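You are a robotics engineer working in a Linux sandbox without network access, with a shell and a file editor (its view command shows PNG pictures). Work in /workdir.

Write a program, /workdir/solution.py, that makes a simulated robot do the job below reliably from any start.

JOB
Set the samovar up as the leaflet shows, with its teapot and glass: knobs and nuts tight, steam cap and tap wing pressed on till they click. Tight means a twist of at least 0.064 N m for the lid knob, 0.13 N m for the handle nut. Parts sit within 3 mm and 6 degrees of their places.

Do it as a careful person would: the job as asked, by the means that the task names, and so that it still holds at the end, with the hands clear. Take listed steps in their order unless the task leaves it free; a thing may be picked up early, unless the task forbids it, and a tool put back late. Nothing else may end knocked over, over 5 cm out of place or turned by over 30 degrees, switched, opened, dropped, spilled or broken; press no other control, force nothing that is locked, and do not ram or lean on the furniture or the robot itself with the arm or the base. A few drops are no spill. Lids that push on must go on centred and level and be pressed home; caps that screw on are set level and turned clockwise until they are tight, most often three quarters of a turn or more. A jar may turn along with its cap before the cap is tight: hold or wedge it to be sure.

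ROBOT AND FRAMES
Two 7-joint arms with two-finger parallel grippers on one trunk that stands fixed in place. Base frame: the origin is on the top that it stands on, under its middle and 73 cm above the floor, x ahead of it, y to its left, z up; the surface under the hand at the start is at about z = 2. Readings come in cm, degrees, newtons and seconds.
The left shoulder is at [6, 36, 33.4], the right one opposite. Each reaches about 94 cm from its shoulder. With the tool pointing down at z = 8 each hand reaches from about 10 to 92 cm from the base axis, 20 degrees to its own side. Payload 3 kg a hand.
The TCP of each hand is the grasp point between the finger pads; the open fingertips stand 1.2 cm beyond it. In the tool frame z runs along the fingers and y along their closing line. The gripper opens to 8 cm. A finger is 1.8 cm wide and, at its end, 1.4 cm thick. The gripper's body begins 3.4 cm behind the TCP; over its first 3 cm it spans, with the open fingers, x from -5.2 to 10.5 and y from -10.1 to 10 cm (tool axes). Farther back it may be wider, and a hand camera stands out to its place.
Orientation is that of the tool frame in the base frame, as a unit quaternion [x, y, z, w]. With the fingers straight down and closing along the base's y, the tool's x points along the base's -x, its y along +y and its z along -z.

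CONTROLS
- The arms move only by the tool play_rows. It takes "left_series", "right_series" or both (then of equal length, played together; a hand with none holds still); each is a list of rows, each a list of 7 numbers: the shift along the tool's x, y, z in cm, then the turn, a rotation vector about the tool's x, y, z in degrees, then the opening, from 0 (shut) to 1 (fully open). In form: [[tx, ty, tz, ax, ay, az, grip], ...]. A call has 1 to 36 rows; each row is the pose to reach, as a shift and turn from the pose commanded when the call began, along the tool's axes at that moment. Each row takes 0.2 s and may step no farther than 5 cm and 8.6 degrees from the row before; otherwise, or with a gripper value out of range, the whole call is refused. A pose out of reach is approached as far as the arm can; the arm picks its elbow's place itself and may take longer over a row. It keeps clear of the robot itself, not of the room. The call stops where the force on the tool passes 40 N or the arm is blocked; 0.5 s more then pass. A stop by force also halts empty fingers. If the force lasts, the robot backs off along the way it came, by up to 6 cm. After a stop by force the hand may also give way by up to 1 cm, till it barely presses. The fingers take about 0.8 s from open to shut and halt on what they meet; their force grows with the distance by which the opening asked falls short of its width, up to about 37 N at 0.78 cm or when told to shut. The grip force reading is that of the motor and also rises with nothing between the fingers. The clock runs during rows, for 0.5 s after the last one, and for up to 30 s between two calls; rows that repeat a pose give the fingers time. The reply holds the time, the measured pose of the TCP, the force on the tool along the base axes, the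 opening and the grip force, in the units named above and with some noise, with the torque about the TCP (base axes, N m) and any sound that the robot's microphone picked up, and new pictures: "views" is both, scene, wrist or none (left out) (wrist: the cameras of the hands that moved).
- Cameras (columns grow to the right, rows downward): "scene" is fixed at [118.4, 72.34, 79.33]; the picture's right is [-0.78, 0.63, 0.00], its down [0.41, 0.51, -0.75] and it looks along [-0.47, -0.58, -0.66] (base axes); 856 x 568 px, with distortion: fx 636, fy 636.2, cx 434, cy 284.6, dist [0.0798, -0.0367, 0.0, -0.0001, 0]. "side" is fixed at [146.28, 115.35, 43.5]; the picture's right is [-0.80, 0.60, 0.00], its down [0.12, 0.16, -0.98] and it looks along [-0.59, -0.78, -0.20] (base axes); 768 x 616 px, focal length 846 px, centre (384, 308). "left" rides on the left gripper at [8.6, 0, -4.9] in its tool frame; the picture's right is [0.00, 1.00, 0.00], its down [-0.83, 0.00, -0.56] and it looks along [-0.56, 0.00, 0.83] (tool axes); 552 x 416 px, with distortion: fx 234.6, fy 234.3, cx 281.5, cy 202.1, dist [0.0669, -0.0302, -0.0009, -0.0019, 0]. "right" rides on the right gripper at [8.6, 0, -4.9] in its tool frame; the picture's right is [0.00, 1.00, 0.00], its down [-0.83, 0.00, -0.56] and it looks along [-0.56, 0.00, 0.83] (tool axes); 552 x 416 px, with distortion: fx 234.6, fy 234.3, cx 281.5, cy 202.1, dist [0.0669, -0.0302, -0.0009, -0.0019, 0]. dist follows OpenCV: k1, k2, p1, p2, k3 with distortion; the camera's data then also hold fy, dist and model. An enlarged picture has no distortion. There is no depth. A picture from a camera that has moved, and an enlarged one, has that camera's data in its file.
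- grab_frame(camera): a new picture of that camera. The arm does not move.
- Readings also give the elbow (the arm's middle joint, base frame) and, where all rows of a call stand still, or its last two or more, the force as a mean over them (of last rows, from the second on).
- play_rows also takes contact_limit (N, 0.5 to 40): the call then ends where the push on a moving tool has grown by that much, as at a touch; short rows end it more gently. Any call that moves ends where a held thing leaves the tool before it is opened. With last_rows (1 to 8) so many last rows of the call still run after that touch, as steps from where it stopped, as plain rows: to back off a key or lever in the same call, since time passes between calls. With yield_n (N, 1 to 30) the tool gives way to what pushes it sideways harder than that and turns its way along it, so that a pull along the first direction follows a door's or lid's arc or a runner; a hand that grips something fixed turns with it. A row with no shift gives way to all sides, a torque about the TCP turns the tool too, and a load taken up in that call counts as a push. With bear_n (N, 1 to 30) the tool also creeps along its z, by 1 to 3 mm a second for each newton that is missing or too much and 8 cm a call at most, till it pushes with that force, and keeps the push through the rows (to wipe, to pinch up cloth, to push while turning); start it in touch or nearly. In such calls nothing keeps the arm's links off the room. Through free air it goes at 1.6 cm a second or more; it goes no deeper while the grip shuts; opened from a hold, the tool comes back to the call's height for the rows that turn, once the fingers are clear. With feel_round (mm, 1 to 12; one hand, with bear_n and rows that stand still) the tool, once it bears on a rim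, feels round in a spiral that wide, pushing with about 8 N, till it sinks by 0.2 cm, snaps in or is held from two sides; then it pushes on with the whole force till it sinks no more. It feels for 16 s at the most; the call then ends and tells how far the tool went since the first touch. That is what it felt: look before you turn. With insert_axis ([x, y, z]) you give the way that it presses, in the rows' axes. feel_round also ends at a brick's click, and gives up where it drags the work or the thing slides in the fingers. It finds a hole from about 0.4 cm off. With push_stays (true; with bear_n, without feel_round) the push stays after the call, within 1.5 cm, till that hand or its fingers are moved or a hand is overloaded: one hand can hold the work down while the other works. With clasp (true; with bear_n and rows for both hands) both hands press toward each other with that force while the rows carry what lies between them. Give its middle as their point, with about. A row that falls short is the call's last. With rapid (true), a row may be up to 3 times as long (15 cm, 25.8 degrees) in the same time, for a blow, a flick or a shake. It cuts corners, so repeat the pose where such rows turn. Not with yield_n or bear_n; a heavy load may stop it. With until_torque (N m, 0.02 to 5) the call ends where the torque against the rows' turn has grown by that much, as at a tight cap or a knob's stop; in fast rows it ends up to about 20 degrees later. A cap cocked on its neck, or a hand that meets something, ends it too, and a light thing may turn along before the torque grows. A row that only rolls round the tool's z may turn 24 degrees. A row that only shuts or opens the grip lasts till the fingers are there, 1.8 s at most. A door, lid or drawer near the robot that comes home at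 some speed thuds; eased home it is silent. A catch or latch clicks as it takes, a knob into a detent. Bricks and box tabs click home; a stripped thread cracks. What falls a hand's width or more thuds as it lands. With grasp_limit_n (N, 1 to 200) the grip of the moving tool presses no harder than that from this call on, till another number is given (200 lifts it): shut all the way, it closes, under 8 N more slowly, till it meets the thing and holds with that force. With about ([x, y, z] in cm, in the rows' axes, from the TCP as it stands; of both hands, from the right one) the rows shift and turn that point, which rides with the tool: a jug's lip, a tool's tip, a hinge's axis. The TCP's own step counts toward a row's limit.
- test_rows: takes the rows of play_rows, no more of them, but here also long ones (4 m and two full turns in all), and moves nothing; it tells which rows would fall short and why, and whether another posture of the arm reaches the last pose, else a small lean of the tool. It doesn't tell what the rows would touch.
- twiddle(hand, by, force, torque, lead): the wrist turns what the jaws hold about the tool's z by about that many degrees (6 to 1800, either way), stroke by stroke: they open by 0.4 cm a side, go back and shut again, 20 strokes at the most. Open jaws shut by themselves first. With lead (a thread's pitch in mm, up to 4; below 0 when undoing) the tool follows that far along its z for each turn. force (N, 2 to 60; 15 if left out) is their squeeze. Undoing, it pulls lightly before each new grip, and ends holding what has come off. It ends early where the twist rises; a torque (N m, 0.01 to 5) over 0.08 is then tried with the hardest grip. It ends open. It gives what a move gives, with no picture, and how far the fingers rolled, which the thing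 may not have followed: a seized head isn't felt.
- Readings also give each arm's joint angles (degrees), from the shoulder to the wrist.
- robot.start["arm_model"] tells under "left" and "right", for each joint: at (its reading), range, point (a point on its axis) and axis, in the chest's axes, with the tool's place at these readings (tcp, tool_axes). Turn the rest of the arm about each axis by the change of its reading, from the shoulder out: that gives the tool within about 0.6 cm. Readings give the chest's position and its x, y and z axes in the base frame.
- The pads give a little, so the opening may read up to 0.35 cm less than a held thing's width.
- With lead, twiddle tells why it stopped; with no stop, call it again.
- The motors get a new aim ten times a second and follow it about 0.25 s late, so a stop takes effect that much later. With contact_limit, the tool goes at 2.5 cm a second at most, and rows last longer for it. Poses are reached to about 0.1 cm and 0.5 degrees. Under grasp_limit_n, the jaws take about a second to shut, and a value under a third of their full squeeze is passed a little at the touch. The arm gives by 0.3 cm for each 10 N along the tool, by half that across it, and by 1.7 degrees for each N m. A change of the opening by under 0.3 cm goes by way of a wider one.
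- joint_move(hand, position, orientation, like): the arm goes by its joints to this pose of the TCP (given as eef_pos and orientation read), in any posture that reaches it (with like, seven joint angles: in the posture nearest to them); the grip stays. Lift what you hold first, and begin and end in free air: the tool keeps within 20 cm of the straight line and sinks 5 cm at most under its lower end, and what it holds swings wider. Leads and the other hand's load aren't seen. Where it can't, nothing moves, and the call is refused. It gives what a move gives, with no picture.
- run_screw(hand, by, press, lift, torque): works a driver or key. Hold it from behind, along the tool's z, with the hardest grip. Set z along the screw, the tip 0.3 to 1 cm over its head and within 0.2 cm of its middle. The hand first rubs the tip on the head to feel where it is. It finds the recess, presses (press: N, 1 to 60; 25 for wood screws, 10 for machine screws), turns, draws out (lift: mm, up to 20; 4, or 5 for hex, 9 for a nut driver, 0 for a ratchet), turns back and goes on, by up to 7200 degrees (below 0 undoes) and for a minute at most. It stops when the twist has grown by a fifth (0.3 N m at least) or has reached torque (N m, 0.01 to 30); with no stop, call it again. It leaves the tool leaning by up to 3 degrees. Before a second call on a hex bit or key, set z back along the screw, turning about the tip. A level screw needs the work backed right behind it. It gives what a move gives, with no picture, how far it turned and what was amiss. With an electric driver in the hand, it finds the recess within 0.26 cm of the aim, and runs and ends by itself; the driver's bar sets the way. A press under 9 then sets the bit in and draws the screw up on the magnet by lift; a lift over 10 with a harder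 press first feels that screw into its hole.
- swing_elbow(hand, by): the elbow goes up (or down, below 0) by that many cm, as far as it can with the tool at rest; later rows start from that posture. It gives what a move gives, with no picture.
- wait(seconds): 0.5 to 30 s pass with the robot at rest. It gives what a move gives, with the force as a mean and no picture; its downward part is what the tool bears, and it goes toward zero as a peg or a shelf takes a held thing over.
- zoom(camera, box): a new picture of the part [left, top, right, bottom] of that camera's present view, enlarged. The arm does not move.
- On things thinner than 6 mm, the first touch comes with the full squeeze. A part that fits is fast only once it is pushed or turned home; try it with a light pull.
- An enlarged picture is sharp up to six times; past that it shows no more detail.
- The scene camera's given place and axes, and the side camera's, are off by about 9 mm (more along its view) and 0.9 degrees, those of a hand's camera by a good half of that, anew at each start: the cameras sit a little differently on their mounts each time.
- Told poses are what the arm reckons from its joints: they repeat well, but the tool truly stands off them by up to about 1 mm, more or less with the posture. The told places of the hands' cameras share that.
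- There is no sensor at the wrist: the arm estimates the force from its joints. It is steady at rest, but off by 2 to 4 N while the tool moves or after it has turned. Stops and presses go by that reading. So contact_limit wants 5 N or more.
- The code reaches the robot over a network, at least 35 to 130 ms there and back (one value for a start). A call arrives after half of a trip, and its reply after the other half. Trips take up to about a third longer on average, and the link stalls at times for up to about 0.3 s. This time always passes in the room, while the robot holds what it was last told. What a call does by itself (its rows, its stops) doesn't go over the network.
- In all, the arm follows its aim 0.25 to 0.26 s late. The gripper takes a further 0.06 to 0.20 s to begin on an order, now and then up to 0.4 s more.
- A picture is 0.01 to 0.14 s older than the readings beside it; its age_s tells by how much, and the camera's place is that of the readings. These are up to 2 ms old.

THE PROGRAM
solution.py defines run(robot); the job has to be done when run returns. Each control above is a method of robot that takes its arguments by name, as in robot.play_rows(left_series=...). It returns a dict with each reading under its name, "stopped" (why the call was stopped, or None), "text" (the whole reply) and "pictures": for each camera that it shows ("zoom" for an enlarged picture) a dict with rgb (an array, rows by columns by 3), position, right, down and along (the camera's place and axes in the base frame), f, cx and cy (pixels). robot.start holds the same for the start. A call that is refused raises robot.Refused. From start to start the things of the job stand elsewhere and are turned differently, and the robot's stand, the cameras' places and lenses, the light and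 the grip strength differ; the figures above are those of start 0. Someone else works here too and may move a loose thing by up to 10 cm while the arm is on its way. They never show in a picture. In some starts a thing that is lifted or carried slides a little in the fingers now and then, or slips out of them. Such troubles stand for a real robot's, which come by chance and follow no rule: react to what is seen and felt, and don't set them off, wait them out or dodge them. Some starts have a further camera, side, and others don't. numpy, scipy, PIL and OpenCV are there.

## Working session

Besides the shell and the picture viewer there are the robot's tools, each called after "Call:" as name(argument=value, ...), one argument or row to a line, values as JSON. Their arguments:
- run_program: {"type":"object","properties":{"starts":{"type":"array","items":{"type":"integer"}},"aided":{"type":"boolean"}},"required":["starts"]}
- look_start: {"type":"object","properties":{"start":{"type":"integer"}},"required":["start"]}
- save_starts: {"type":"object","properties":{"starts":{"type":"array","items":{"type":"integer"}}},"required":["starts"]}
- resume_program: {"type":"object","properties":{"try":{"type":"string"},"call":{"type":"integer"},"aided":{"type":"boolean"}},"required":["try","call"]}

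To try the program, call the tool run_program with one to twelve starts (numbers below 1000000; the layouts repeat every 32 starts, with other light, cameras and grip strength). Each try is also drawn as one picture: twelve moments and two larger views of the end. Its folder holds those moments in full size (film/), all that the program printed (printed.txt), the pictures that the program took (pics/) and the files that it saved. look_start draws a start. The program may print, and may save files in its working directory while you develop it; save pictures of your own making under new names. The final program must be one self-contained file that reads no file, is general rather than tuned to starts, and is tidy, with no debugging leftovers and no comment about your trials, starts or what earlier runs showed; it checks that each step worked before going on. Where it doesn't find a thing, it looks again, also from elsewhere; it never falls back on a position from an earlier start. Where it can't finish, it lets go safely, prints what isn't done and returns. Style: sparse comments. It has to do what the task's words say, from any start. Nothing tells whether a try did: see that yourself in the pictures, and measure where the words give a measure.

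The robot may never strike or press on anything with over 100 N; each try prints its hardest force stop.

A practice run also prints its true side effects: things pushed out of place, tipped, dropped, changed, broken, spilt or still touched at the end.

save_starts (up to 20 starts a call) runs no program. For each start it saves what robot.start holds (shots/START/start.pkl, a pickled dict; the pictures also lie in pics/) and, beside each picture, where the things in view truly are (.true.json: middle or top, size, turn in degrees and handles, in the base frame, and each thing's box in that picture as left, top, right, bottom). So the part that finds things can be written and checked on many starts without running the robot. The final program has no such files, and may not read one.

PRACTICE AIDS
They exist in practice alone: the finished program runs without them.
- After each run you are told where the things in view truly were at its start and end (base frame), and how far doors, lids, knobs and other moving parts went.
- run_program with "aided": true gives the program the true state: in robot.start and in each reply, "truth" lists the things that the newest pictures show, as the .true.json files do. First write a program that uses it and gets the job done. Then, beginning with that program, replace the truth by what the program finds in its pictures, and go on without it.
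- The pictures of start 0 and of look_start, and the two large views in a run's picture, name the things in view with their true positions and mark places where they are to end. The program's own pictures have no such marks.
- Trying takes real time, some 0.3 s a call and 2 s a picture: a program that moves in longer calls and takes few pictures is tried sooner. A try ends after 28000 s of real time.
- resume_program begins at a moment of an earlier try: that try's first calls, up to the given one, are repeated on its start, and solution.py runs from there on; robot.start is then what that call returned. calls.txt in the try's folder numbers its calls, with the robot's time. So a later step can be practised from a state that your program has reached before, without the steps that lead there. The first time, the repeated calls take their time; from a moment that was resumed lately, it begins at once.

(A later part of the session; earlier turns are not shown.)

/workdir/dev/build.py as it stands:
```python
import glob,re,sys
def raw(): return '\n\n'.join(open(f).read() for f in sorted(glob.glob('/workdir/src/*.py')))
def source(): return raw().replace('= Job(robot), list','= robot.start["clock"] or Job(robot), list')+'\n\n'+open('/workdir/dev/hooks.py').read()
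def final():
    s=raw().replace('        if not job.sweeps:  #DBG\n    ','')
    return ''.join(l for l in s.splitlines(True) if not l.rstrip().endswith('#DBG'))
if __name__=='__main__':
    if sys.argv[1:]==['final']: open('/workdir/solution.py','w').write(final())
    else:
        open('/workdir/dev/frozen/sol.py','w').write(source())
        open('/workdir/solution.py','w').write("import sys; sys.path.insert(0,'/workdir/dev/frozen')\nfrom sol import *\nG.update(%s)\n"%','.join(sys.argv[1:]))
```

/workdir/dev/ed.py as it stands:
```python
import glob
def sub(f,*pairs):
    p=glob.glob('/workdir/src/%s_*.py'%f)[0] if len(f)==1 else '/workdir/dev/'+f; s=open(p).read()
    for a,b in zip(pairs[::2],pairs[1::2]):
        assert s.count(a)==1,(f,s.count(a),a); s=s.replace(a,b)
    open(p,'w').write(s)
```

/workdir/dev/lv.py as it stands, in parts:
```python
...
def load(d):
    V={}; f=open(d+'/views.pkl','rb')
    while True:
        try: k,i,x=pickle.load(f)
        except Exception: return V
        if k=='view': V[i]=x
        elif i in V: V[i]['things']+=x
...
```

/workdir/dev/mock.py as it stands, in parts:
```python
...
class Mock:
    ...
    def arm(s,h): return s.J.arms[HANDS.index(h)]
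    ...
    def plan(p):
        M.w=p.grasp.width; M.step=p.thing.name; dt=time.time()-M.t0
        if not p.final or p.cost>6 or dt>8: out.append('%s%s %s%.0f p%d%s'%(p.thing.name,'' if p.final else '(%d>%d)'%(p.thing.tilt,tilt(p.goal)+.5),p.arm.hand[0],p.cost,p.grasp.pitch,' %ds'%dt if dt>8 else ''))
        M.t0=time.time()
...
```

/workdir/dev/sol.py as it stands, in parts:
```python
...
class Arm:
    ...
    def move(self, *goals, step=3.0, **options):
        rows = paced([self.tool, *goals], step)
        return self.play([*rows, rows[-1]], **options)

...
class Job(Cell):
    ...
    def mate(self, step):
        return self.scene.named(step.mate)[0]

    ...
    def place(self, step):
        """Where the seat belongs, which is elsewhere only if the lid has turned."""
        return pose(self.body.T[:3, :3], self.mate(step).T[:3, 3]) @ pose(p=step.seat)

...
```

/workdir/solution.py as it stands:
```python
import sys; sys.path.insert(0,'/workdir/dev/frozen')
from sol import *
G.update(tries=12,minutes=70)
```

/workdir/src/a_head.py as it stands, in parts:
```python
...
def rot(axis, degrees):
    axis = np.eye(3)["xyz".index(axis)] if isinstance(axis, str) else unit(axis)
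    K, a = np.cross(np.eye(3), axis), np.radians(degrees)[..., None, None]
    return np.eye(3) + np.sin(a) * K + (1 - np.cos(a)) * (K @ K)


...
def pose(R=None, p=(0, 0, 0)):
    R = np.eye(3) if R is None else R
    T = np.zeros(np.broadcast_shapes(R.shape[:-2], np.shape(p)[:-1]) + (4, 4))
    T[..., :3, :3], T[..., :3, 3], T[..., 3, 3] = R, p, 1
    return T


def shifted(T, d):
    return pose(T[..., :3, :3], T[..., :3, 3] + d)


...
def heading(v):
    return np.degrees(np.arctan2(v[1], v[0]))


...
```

```bash
cd /workdir/dev; python - <<'EOF'
from ed import sub
sub('h','yield max(before[k], after[k]), [], [], tools','yield max(before[-6], after[k]), [], [], tools',
 'while stages and len(banned) < 2 + 2 * stages and not (plan and plan.cost < 6):','while stages and len(banned) < 2 + 2 * stages and not (self.thing.fast or plan and plan.cost < 6):')
sub('g','self.fitted, self.fast, self.screwed, self.credit = False, False, 0.0, 0.0','self.fitted, self.fast, self.screwed, self.credit, self.checks = False, False, 0.0, 0.0, 0')
sub('k','''        """Whether the part is seen in its place."""''','''        """Whether the part is seen in its place. The first checks ask for more than is needed."""''',
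'''        if (np.abs(misfit) > [0.27, 0.27, 4.5]).any():
''','''        share = min(0.6 + 0.15 * thing.checks, 0.95)
        thing.checks += 1
        if (np.abs(misfit) > [0.3 * share, 0.27, 6 * share]).any():
''',
'''            arm.move(shifted(arm.tool, (self.place(step) - thing.T)[:3, 3] * [1, 1, 0]), step=0.2)
''','''            self.turn_lid(arm, step)
''',
'''    def fit_part(self, plan, step):
''','''    def turn_lid(self, arm, step):
        """Turns the lid by the held fastener till that is in its place."""
        centre = self.mate(step).T[:3, 3]
        turn = heading(self.place(step)[:3, 3] - centre) - heading(arm.load.T[:3, 3] - centre)
        arm.move(pose(rot("z", turn), centre) @ pose(p=-centre) @ arm.tool, step=0.2)

    def fit_part(self, plan, step):
''',
'for _ in range(16):','for _ in range(20):')
EOF
grep -n "def heading" -A3 ../src/a_head.py; python build.py tries=14 minutes=70; (timeout 560 python mock.py 2 13 2>&1 | cut -c1-160 | tail -12)
```

```text
74:def heading(v):
75-    return np.degrees(np.arctan2(v[1], v[0]))
76-
77-
2 60s sim 741 calls 406 jm 34: knob(92>12) r11 p67; nut(0>0) r3 p-7; nut(0>6) l7 p-22 
13 48s sim 673 calls 381 jm 42:  
```

Call:
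run_program(
  starts=[45,53,55,57,62,59],
)

```text
start 45: the program ran to its end; ended at 1527 s after 809 calls; force stops 0; side effects: none; picture: runs/036_start45/film.png
truly, at the start (base frame, cm): samovar body middle [64.0, 0.2, 10.4], turned 92.0 degrees; fire tube middle [76.6, -20.8, 10.3], turned 73.0 degrees; samovar lid middle [60.8, -27.9, 4.2], turned 90.0 degrees; handle grip middle [49.1, -14.5, 4.0], turned 134.0 degrees; handle grip middle [64.2, -37.3, 4.8], turned -13.0 degrees; samovar crown middle [57.7, 23.5, 4.7], turned -90.0 degrees; tap spindle middle [48.3, 18.0, 4.1], turned 42.0 degrees; small teapot middle [59.9, 32.8, 6.3], turned 10.0 degrees; tea strainer middle [84.6, 29.0, 5.0], turned 42.0 degrees; small teapot lid middle [73.8, 43.3, 3.6], turned -135.0 degrees; glass holder middle [85.3, 38.5, 4.6], turned -37.0 degrees; waisted tea glass middle [83.0, 6.0, 5.6], turned 14.0 degrees; lid knob middle [73.3, -44.8, 3.2], turned 36.0 degrees; handle nut middle [68.0, -14.4, 2.9], turned 63.0 degrees; lid knob middle [77.3, -33.1, 4.0], turned 145.0 degrees; handle nut middle [62.1, -16.9, 2.9], turned 48.0 degrees
truly, at the end (base frame, cm): samovar body middle [63.9, 0.2, 10.4], turned 92.0 degrees; fire tube middle [58.8, 0.0, 15.3], turned 76.0 degrees; samovar lid middle [59.0, 0.0, 19.2], turned 92.0 degrees; handle grip middle [58.5, 10.2, 15.8], turned 167.0 degrees; handle grip middle [59.2, -10.2, 15.8], turned -75.0 degrees; samovar crown middle [58.9, 0.0, 23.3], turned -97.0 degrees; tap spindle middle [68.9, 0.4, 11.8], turned -111.0 degrees; small teapot middle [58.9, 0.0, 28.1], turned 92.0 degrees; tea strainer middle [58.9, 0.1, 29.8], turned 24.0 degrees; small teapot lid middle [58.9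, 0.1, 32.9], turned -143.0 degrees; glass holder middle [72.6, 7.3, 4.4], turned 91.0 degrees; waisted tea glass middle [72.7, 6.2, 6.7], turned -44.0 degrees; lid knob middle [58.8, 4.6, 20.2], turned 39.0 degrees; handle nut middle [58.5, 10.2, 18.7], turned 51.0 degrees; lid knob middle [59.1, -4.6, 20.2], turned 102.0 degrees; handle nut middle [59.2, -10.2, 18.7], turned 78.0 degrees
the lid slipped out of the fingers; looking again
the grip has shifted in the fingers; looking again
the spindle slipped out of the fingers; looking again
the spindle slipped out of the fingers; looking again
the spindle slipped out of the fingers; looking again
the fingers missed the crown; looking again

start 53: the program ran to its end; ended at 1200 s after 676 calls; force stops 0; side effects: none; picture: runs/036_start53/film.png
truly, at the start (base frame, cm): samovar body middle [65.5, 5.8, 10.4], turned 88.0 degrees; fire tube middle [62.3, -9.9, 9.5], turned -88.0 degrees; samovar lid middle [54.9, -25.2, 4.2], turned -60.0 degrees; handle grip middle [82.5, -34.1, 4.8], turned 118.0 degrees; handle grip middle [76.7, -20.3, 4.8], turned 98.0 degrees; samovar crown middle [54.8, 26.8, 4.7], turned 160.0 degrees; tap spindle middle [49.2, 19.1, 4.1], turned -118.0 degrees; small teapot middle [61.1, 39.3, 6.3], turned 180.0 degrees; tea strainer middle [65.2, 29.6, 5.0], turned -72.0 degrees; small teapot lid middle [75.6, 38.9, 4.4], turned -11.0 degrees; glass holder middle [84.1, 42.1, 4.6], turned -31.0 degrees; waisted tea glass middle [75.7, 21.8, 5.6], turned -85.0 degrees; lid knob middle [48.2, -8.4, 3.2], turned -50.0 degrees; handle nut middle [69.6, -35.2, 2.9], turned 130.0 degrees; lid knob middle [83.3, 1.2, 3.2], turned -34.0 degrees; handle nut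 middle [67.2, -29.7, 3.7], turned -177.0 degrees
truly, at the end (base frame, cm): samovar body middle [65.4, 5.8, 10.4], turned 88.0 degrees; fire tube middle [60.4, 5.9, 15.3], turned -89.0 degrees; samovar lid middle [60.5, 5.9, 19.2], turned 89.0 degrees; handle grip middle [60.2, -4.2, 15.8], turned 51.0 degrees; handle grip middle [60.8, 16.2, 15.8], turned 95.0 degrees; samovar crown middle [60.4, 6.0, 23.3], turned 159.0 degrees; tap spindle middle [70.4, 5.7, 11.8], turned -129.0 degrees; small teapot middle [60.4, 5.9, 28.1], turned 88.0 degrees; tea strainer middle [60.3, 6.0, 29.8], turned -74.0 degrees; small teapot lid middle [60.2, 6.0, 32.9], turned -13.0 degrees; glass holder middle [74.6, 12.4, 4.4], turned 87.0 degrees; waisted tea glass middle [74.7, 11.4, 6.7], turned -66.0 degrees; lid knob middle [60.4, 1.3, 20.2], turned 2.0 degrees; handle nut middle [60.1, -4.2, 18.7], turned 167.0 degrees; lid knob middle [60.6, 10.5, 20.2], turned 100.0 degrees; handle nut middle [60.7, 16.1, 18.7], turned 19.0 degrees
the nut slipped out of the fingers; looking again

start 55: the program ran to its end; ended at 1242 s after 688 calls; force stops 0; side effects: none; picture: runs/036_start55/film.png
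truly, at the start (base frame, cm): samovar body middle [67.0, 5.3, 10.4], turned 90.0 degrees; fire tube middle [82.6, -38.2, 9.5], turned -165.0 degrees; samovar lid middle [54.4, -20.3, 4.2], turned -119.0 degrees; handle grip middle [77.7, -9.2, 4.0], turned 49.0 degrees; handle grip middle [58.7, -32.1, 4.8], turned -175.0 degrees; samovar crown middle [48.0, 9.5, 3.9], turned 18.0 degrees; tap spindle middle [88.5, 29.2, 4.1], turned 176.0 degrees; small teapot middle [59.4, 35.9, 6.3], turned 60.0 degrees; tea strainer middle [86.0, 9.7, 4.2], turned 63.0 degrees; small teapot lid middle [85.3, 19.9, 3.6], turned 133.0 degrees; glass holder middle [77.2, 34.6, 4.6], turned 165.0 degrees; waisted tea glass middle [47.2, 25.1, 5.6], turned -67.0 degrees; lid knob middle [68.1, -13.3, 4.0], turned 27.0 degrees; handle nut middle [69.9, -39.9, 2.9], turned 29.0 degrees; lid knob middle [49.4, -9.3, 3.2], turned -7.0 degrees; handle nut middle [75.9, -39.5, 2.9], turned 90.0 degrees
truly, at the end (base frame, cm): samovar body middle [67.0, 5.3, 10.4], turned 90.0 degrees; fire tube middle [61.9, 5.3, 15.3], turned -165.0 degrees; samovar lid middle [61.9, 5.2, 19.2], turned 91.0 degrees; handle grip middle [61.9, 15.5, 15.8], turned 172.0 degrees; handle grip middle [62.0, -4.8, 15.8], turned 35.0 degrees; samovar crown middle [61.9, 5.3, 23.3], turned 16.0 degrees; tap spindle middle [72.0, 5.3, 11.8], turned -25.0 degrees; small teapot middle [61.9, 5.2, 28.1], turned 90.0 degrees; tea strainer middle [62.0, 5.4, 29.8], turned 104.0 degrees; small teapot lid middle [62.1, 5.4, 32.9], turned 133.0 degrees; glass holder middle [76.0, 12.1, 4.4], turned 90.0 degrees; waisted tea glass middle [76.0, 11.1, 6.7], turned -15.0 degrees; lid knob middle [62.0, 0.6, 20.2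], turned 108.0 degrees; handle nut middle [62.0, 15.5, 18.7], turned 23.0 degrees; lid knob middle [61.8, 9.8, 20.2], turned -59.0 degrees; handle nut middle [62.0, -4.9, 18.7], turned -178.0 degrees
the nut is not where it was; looking again
the glass slipped out of the fingers; looking again

start 57: the program ran to its end; ended at 1104 s after 597 calls; force stops 0; side effects: none; picture: runs/036_start57/film.png
truly, at the start (base frame, cm): samovar body middle [63.2, 9.2, 10.4], turned -91.0 degrees; fire tube middle [69.2, -39.8, 9.5], turned 66.0 degrees; samovar lid middle [67.6, -18.2, 4.2], turned 163.0 degrees; handle grip middle [87.9, -25.0, 4.0], turned 132.0 degrees; handle grip middle [85.0, -18.9, 4.8], turned -20.0 degrees; samovar crown middle [47.9, 28.7, 3.9], turned -163.0 degrees; tap spindle middle [71.7, 33.4, 4.9], turned -16.0 degrees; small teapot middle [61.1, 39.3, 6.3], turned 180.0 degrees; tea strainer middle [82.2, 17.7, 4.2], turned -47.0 degrees; small teapot lid middle [83.6, 49.7, 3.6], turned 99.0 degrees; glass holder middle [83.8, 32.8, 4.6], turned -126.0 degrees; waisted tea glass middle [60.1, 28.7, 6.4], turned 126.0 degrees; lid knob middle [79.4, 2.6, 3.2], turned -121.0 degrees; handle nut middle [82.3, -26.4, 3.7], turned 32.0 degrees; lid knob middle [80.5, -5.7, 3.2], turned -101.0 degrees; handle nut middle [55.0, -7.4, 2.9], turned -137.0 degrees
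truly, at the end (base frame, cm): samovar body middle [63.2, 9.2, 10.4], turned -91.0 degrees; fire tube middle [68.1, 9.1, 15.3], turned 65.0 degrees; samovar lid middle [68.1, 9.0, 19.2], turned -90.0 degrees; handle grip middle [68.0, -1.1, 15.8], turned 168.0 degrees; handle grip middle [68.5, 19.2, 15.8], turned -46.0 degrees; samovar crown middle [68.2, 9.1, 23.3], turned -165.0 degrees; tap spindle middle [58.2, 9.3, 11.8], turned -47.0 degrees; small teapot middle [68.2, 9.2, 28.1], turned -91.0 degrees; tea strainer middle [68.3, 9.1, 29.8], turned 21.0 degrees; small teapot lid middle [68.3, 9.1, 32.9], turned 98.0 degrees; glass holder middle [54.0, 2.5, 4.4], turned -92.0 degrees; waisted tea glass middle [54.0, 3.5, 6.7], turned 124.0 degrees; lid knob middle [68.1, 4.4, 20.2], turned -30.0 degrees; handle nut middle [67.9, -1.1, 18.7], turned 172.0 degrees; lid knob middle [68.2, 13.6, 20.2], turned -127.0 degrees; handle nut middle [68.4, 19.2, 18.7], turned -155.0 degrees

start 62: the program ran to its end; ended at 1079 s after 617 calls; force stops 0; side effects: none; picture: runs/036_start62/film.png
truly, at the start (base frame, cm): samovar body middle [57.5, 8.2, 10.4], turned 3.0 degrees; fire tube middle [81.1, -33.3, 10.3], turned 125.0 degrees; samovar lid middle [56.8, -28.4, 4.2], turned -17.0 degrees; handle grip middle [50.1, -16.8, 4.0], turned 149.0 degrees; handle grip middle [63.9, -11.3, 4.0], turned 1.0 degrees; samovar crown middle [74.5, 9.9, 3.9], turned -80.0 degrees; tap spindle middle [83.5, 19.8, 4.1], turned 73.0 degrees; small teapot middle [61.1, 39.3, 6.3], turned 180.0 degrees; tea strainer middle [46.2, 32.3, 4.2], turned 66.0 degrees; small teapot lid middle [77.2, 21.1, 3.6], turned -100.0 degrees; glass holder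 middle [83.6, 50.8, 3.8], turned -109.0 degrees; waisted tea glass middle [83.9, 36.6, 6.4], turned -50.0 degrees; lid knob middle [74.3, -29.3, 4.0], turned 33.0 degrees; handle nut middle [73.0, -6.0, 2.9], turned -10.0 degrees; lid knob middle [83.9, -6.3, 3.2], turned 95.0 degrees; handle nut middle [77.4, -9.0, 2.9], turned -3.0 degrees
truly, at the end (base frame, cm): samovar body middle [57.4, 8.2, 10.4], turned 3.0 degrees; fire tube middle [57.2, 13.2, 15.3], turned 128.0 degrees; samovar lid middle [57.2, 13.1, 19.2], turned 5.0 degrees; handle grip middle [67.4, 13.7, 15.8], turned 130.0 degrees; handle grip middle [47.0, 12.7, 15.8], turned -56.0 degrees; samovar crown middle [57.2, 13.2, 23.3], turned -77.0 degrees; tap spindle middle [57.7, 3.3, 11.8], turned -74.0 degrees; small teapot middle [57.2, 13.2, 28.1], turned 3.0 degrees; tea strainer middle [57.3, 13.3, 29.8], turned 68.0 degrees; small teapot lid middle [57.3, 13.3, 32.9], turned -98.0 degrees; glass holder middle [64.7, -0.5, 4.4], turned 4.0 degrees; waisted tea glass middle [63.7, -0.6, 6.7], turned 174.0 degrees; lid knob middle [52.6, 12.7, 20.2], turned 39.0 degrees; handle nut middle [47.0, 12.7, 18.7], turned -26.0 degrees; lid knob middle [61.8, 13.5, 20.2], turned 89.0 degrees; handle nut middle [67.4, 13.7, 18.7], turned -11.0 degrees

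start 59: the program ran to its end; ended at 1362 s after 740 calls; force stops 0; side effects: none; picture: runs/036_start59/film.png
truly, at the start (base frame, cm): samovar body middle [61.6, 4.6, 10.4], turned 104.0 degrees; fire tube middle [82.7, -29.5, 10.3], turned -77.0 degrees; samovar lid middle [52.3, -18.6, 4.1], turned 1.0 degrees; handle grip middle [68.9, -25.1, 4.8], turned 96.0 degrees; handle grip middle [61.6, -10.0, 3.0], turned 176.0 degrees; samovar crown middle [47.6, 27.6, 3.9], turned 163.0 degrees; tap spindle middle [78.6, 26.1, 4.9], turned 117.0 degrees; small teapot middle [61.1, 39.3, 6.3], turned 180.0 degrees; tea strainer middle [67.6, 31.3, 5.0], turned -2.0 degrees; small teapot lid middle [84.7, 10.1, 3.6], turned 25.0 degrees; glass holder middle [78.1, 50.7, 3.8], turned 53.0 degrees; waisted tea glass middle [75.3, 36.5, 6.4], turned -95.0 degrees; lid knob middle [71.6, -43.6, 3.2], turned -100.0 degrees; handle nut middle [78.9, -12.1, 2.9], turned 0.0 degrees; lid knob middle [79.9, -2.4, 3.2], turned -46.0 degrees; handle nut middle [78.5, -37.9, 2.9], turned 89.0 degrees
truly, at the end (base frame, cm): samovar body middle [61.6, 4.6, 10.4], turned 104.0 degrees; fire tube middle [56.8, 3.3, 15.3], turned -73.0 degrees; samovar lid middle [56.9, 3.4, 19.2], turned 104.0 degrees; handle grip middle [59.3, -6.5, 15.8], turned 79.0 degrees; handle grip middle [54.3, 13.3, 15.8], turned 142.0 degrees; samovar crown middle [56.9, 3.3, 23.3], turned 167.0 degrees; tap spindle middle [66.5, 5.8, 11.8], turned 111.0 degrees; small teapot middle [56.9, 3.2, 28.1], turned 104.0 degrees; tea strainer middle [56.9, 3.2, 29.8], turned -8.0 degrees; small teapot lid middle [56.9, 3.2, 32.9], turned 28.0 degrees; glass holder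 middle [68.7, 13.4, 4.4], turned 104.0 degrees; waisted tea glass middle [69.0, 12.4, 6.7], turned -101.0 degrees; lid knob middle [55.8, 7.8, 20.2], turned -168.0 degrees; handle nut middle [54.3, 13.2, 18.7], turned 46.0 degrees; lid knob middle [58.0, -1.1, 20.2], turned -31.0 degrees; handle nut middle [59.3, -6.5, 18.7], turned 92.0 degrees
the wing is not where it was; looking again
```

```bash
cd /workdir; dev/sm 45 53 55 57 62 59 2>&1 | cut -c1-170 | grep -v "peg mat"; W=170 dev/lg 45 9 12; grep -h "VERIFY knob\|VERIFY cap" runs/036*/log.txt | cut -c1-60 | sed 's/[0-9]*|[0-9]* VERIFY//' | tr '\n' ';'
```

```text
--45
106|132 PRINT the lid slipped out of the fingers; looking again
116|150 SCENE lid 94 (61,-27) LACKS []
265|438 PRINT the grip has shifted in the fingers; looking again
280|466 SCENE grip 105 (57,-25) LACKS []
455|912 PRINT the spindle slipped out of the fingers; looking again
467|933 SCENE spindle 59 (47,18) t78 LACKS []
467|933 spindle stage [59.05 -24.32 3.75] t90 left cost 23.69 pitch -90 w 1.90 yaw -200 -179
479|973   ! play_rows [51.96 -5.51 25.19] thud  14 (left hand): the held thing left the tool
479|973 PRINT the spindle slipped out of the fingers; looking again
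499|1008 SCENE spindle 62 (48,9) t83 LACKS []
499|1008 spindle stage [48.88 -17.52 2.70] t83 right cost 7.62 pitch 7 w 4.17 yaw -36 99
512|1056   ! play_rows [47.01 -17.00 15.39] thud  18 (right hand): the held thing left the tool
512|1056 PRINT the spindle slipped out of the fingers; looking again
527|1081 SCENE spindle 64 (52,-21) t82 LACKS []
527|1081 spindle stage [49.05 -18.32 2.95] t90 right cost 27.64 pitch 75 w 1.90 yaw 148 0
545|1128 spindle stage [57.00 -24.32 2.80] t0 right cost 11.12 pitch 60 w 1.90 yaw 0 0
547|1142 route fault 0.27
565|1167 route fault 1.50
636|1274 PRINT the fingers missed the crown; looking again
651|1304 SCENE crown 76 (65,23) LACKS []
809|1526 END
--53
200|309 knob stage [67.00 -15.59 2.80] t0 right cost 6.68 pitch 37 w 1.90 yaw -110 -45
337|562 PRINT the nut slipped out of the fingers; looking again
352|587 SCENE nut 84 (69,-29) t88 LACKS []
395|707 nut stage [66.13 -16.72 2.99] t11 right cost 8.14 pitch 60 w 1.86 yaw 168 -45
676|1199 END
--55
338|566 PRINT the nut is not where it was; looking again
356|596 SCENE  LACKS []
645|1166 PRINT the glass slipped out of the fingers; looking again
662|1196 SCENE glass 82 (50,25) LACKS []
688|1242 END
--57
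151|201 knob stage [67.00 -14.65 2.80] t0 right cost 6.34 pitch -15 w 1.90 yaw 90 90
181|258 short [0.12 -0.01 -0.73 -0.15 -0.05 0.11] [39.30 65.30 -1.90 29.50 1.30 85.80 -20.60]
208|333 knob stage [67.00 -14.65 2.80] t0 right cost 7.59 pitch -30 w 1.90 yaw 90 180
597|1103 END
--62
192|290 knob stage [65.00 -21.74 2.80] t0 right cost 4.98 pitch 15 w 1.90 yaw 199 179
617|1078 END
--59
149|211 knob stage [59.00 -20.65 2.80] t0 right cost 4.90 pitch -15 w 1.90 yaw 80 134
205|339 knob stage [59.00 -20.65 2.80] t0 right cost 5.31 pitch 22 w 1.90 yaw 90 0
306|539 grip stage [57.00 -20.65 6.80] t180 right cost 6.40 pitch 60 w 2.34 yaw 85 0
393|738 nut stage [67.20 -18.85 3.09] t17 right cost 15.21 pitch 75 w 1.86 yaw -86 -45
485|952 wing stage [57.00 -22.68 3.94] t100 left cost 39.51 pitch -127 w 1.90 yaw -7 -90
501|988 wing stage [58.58 -21.65 3.00] t11 right cost 17.12 pitch 67 w 1.90 yaw 89 180
540|1050 PRINT the wing is not where it was; looking again
550|1073 SCENE wing 86 (57,-22) LACKS []
679|1264 short [0.14 0.01 0.38 0.48 0.25 -0.24] [24.20 -0.60 6.60 117.10 12.20 47.20 -32.00]
740|1362 END
439|880 ==== STEP 9 spindle
439|880 PLAN spindle seat left cost 2.19 pitch 12 w 1.90 yaw -30 -28 cpu 81
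450|902 measure spindle [0.00 0 0.03 0 0 0] at [48.37 17.97 2.03] tilt 0.31 sup [0.67 0.67] [203, 203, 8] v121,122
453|908 took [0.05 -0.11 0 0.07 0.12 -0.27] gap -0.10 f [0.10 -0.20 -0.30]
455|912   ! play_rows [55.05 14.28 23.86] None  8 (left hand): the held thing left the tool
455|912 PRINT the spindle slipped out of the fingers; looking again
467|933 SCENE spindle 59 (47,18) t78 LACKS [] cpu 86.75
467|933 PLAN spindle stage [59.05 -24.32 3.75] t90 left cost 23.69 pitch -90 w 1.90 yaw -200 -179 cpu 101
474|963 measure spindle [0.06 -0.01 0 0.43 -2.01 0] at [49.22 17.40 2.61] tilt 81.02 sup [0.52 0.51] [163, 161, 0] v127,128
477|968 took [0.04 -0.02 0 -0.01 0.12 0.01] gap -0.10 f [0.00 -0.40 1.00]
479|973   ! play_rows [51.96 -5.51 25.19] thud  14 (left hand): the held thing left the tool
479|973 PRINT the spindle slipped out of the fingers; looking again
499|1008 SCENE spindle 62 (48,9) t83 LACKS [] cpu 106.10
499|1008 PLAN spindle stage [48.88 -17.52 2.70] t83 right cost 7.62 pitch 7 w 4.17 yaw -36 99 cpu 128
505|1041 measure spindle [0.01 0.14 0.01 3.27 0.66 0] at [47.25 6.70 2.57] tilt 80.22 sup [0.49 0.59] [183, 183, 4] v133,134
508|1047 took [-0.04 0.03 0.04 -0.12 -0.30 -0.21] gap -0.19 f [-1.50 -0.70 -3.10]
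512|1056   ! play_rows [47.01 -17.00 15.39] thud  18 (right hand): the held thing left the tool
512|1056 PRINT the spindle slipped out of the fingers; looking again
527|1081 SCENE spindle 64 (52,-21) t82 LACKS [] cpu 132.70
527|1081 PLAN spindle stage [49.05 -18.32 2.95] t90 right cost 27.64 pitch 75 w 1.90 yaw 148 0 cpu 147
534|1108 measure spindle [0.00 -0.09 -0.01 -0.96 -0.99 0] at [50.32 -20.22 2.58] tilt 80.83 sup [0.52 0.60] [159, 160, 0] v139,140
537|1113 took [-0.06 0.04 0 -0.10 -0.04 -0.20] gap -0.13 f [0.30 0.30 -2.20]
543|1125 lower [0.02 0 -0.08 0.05 -0.21 -0.19] f [-1.00 0.30 -0.30] gap 1.77 False
545|1128 PLAN spindle stage [57.00 -24.32 2.80] t0 right cost 11.12 pitch 60 w 1.90 yaw 0 0 cpu 161
547|1142 route fault 0.27
561|1161 measure spindle [0.23 -0.29 -0.19 -5.93 -7.83 0.05] at [49.32 -18.27 2.56] tilt 80.22 sup [0.64 0.71] [232, 229, 3] v141,142
564|1166 took [0.05 0.01 0.08 0.16 -0.40 0.09] gap -0.10 f [-1.30 3.30 0.20]
565|1167 route fault 1.50
578|1190 lower [0.01 -0.04 -0.02 -0.26 0.04 0.01] f [1.30 1.10 4.10] gap 1.80 False
580|1193 PLAN spindle seat right cost 2.19 pitch 12 w 1.90 yaw 12 31 cpu 172
584|1204 measure spindle [-0.02 0.03 -0.02 0 0 0] at [57.00 -24.30 2.78] tilt 0.12 sup [0.72 0.71] [225, 225, 32] v143,144
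587|1209 took [0.07 0.05 -0.02 -0.03 0.11 -0.11] gap -0.10 f [-4.30 -1.70 1.00]
592|1216 mate body [0.04 0.11 -0.03] -0.13 sup 0.54 v145,146
593|1216 hold 0.13 [-0.03 0.01 -0.01 0.52 0.66 0] gap 1.80 sup 0.71 v147
596|1222 lower [0.01 0.01 0 0.01 0.07 -0.05] f [2.20 -1.70 0.20] gap 1.80 True
601|1226 measure spindle [0.03 -0.01 -0.05 0 0 0] at [68.90 0.35 9.65] tilt 0.28 sup [0.59 0.60] [179, 178, 5] v148,149
601|1226 VERIFY spindle [0.04 -0.05 0]
602|1228 ==== STEP 10 wing
602|1228 PLAN wing seat right cost 1.62 pitch -6 w 3.10 yaw 18 181 cpu 174
606|1232 measure wing [0.06 0 0.05 0 0 1.51] at [81.86 -13.19 2.05] tilt 1.13 sup [0.56 0.52] [201, 202, 0] v150,151
609|1237 took [-0.04 -0.10 0 -0.09 -0.07 0.31] gap 0.06 f [0.50 0 -1.30]
617|1250 mate spindle [-0.07 -0.03 0.01] 0 sup 0.60 v152,153
618|1250 hold -0.01 [-0.01 0.02 -0.04 -0.09 -0.85 0.07] gap 3.16 sup 0.60 v154
621|1255   ! play_rows [68.92 0.35 15.84] snap  11 (right hand): touch
621|1255 lower [-0.11 -0.01 0.04 -0.06 0.29 -0.32] f [0.10 1.40 -0.80] gap 3.16 True
626|1260 measure wing [0.14 -0.01 0.01 0 0 0] at [68.81 0.35 13.09] tilt 0.34 sup [0.53 0.56] [197, 192, 0] v155,156
626|1260 VERIFY wing [0.03 0.01 0.32]
627|1261 ==== STEP 11 crown
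627|1261 PLAN crown seat right cost 0.60 pitch 0 w 5.80 yaw 119 121 cpu 176
633|1268 measure crown [0.02 -0.02 0 0 0 0] at [57.70 23.50 2.80] tilt 0.32 sup [0.60 0.51] [433, 431, 148] v157,158
636|1274 took [0.03 0.07 0.01 0 0 -0.10] gap -5.80 f [0.00 2.10 0.10]
636|1274 PRINT the fingers missed the crown; looking again
651|1304 SCENE crown 76 (65,23) LACKS [] cpu 178.54
651|1304 PLAN crown seat left cost 0.57 pitch 0 w 5.80 yaw 70 61 cpu 178
655|1309 measure crown [0.06 0 0.05 0 0 0] at [65.21 23.08 2.85] tilt 0.66 sup [0.54 0.57] [463, 461, 74] v163,164
658|1315 took [0.06 -0.04 -0.02 0.03 0.16 -0.05] gap -0.09 f [-1.20 0.50 0.10]
665|1324 mate tube [-0.04 -0.01 -0.01] 0 sup 0.64 v165,166
666|1324 hold 0.05 [-0.01 0 -0.01 -0.44 -0.17 0] gap 5.71 sup 0.55 v167
669|1329 lower [0.03 0.02 0.03 0.19 -0.05 0.07] f [-1.20 1.10 -0.30] gap 5.71 True
674|1333 measure crown [0.01 0 0.01 0 0 0] at [58.91 0.04 21.41] tilt 0.35 sup [0.60 0.55] [473, 470, 68] v168,169
674|1333 VERIFY crown [0.05 0.01 0]
675|1335 ==== STEP 12 teapot
 cap [0.05 0.08 0.00]; knob [0.13 0.09 0.00]; knob [0.07 0.13 0.00]; cap [0.13 0.09 0.00]; knob [0.06 0.07 0.00]; knob [0.24 0.08 0.00]; knob [0.03 0.05 0.00]; cap [0.06 0.13 0.00]; knob [0.09 0.07 0.00]; knob [0.03 0.06 0.00]; cap [0.08 0.05 0.00]; knob [0.01 0.09 0.00]; knob [0.07 0.09 0.00]; cap [0.02 0.09 0.00]; knob [0.12 0.07 0.00]; knob [0.38 0.07 0.00]; knob [0.05 0.10 0.00]; cap [0.03 0.05 0.00]; knob [0.06 0.00 0.00]; knob [0.17 0.02 0.00];
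```

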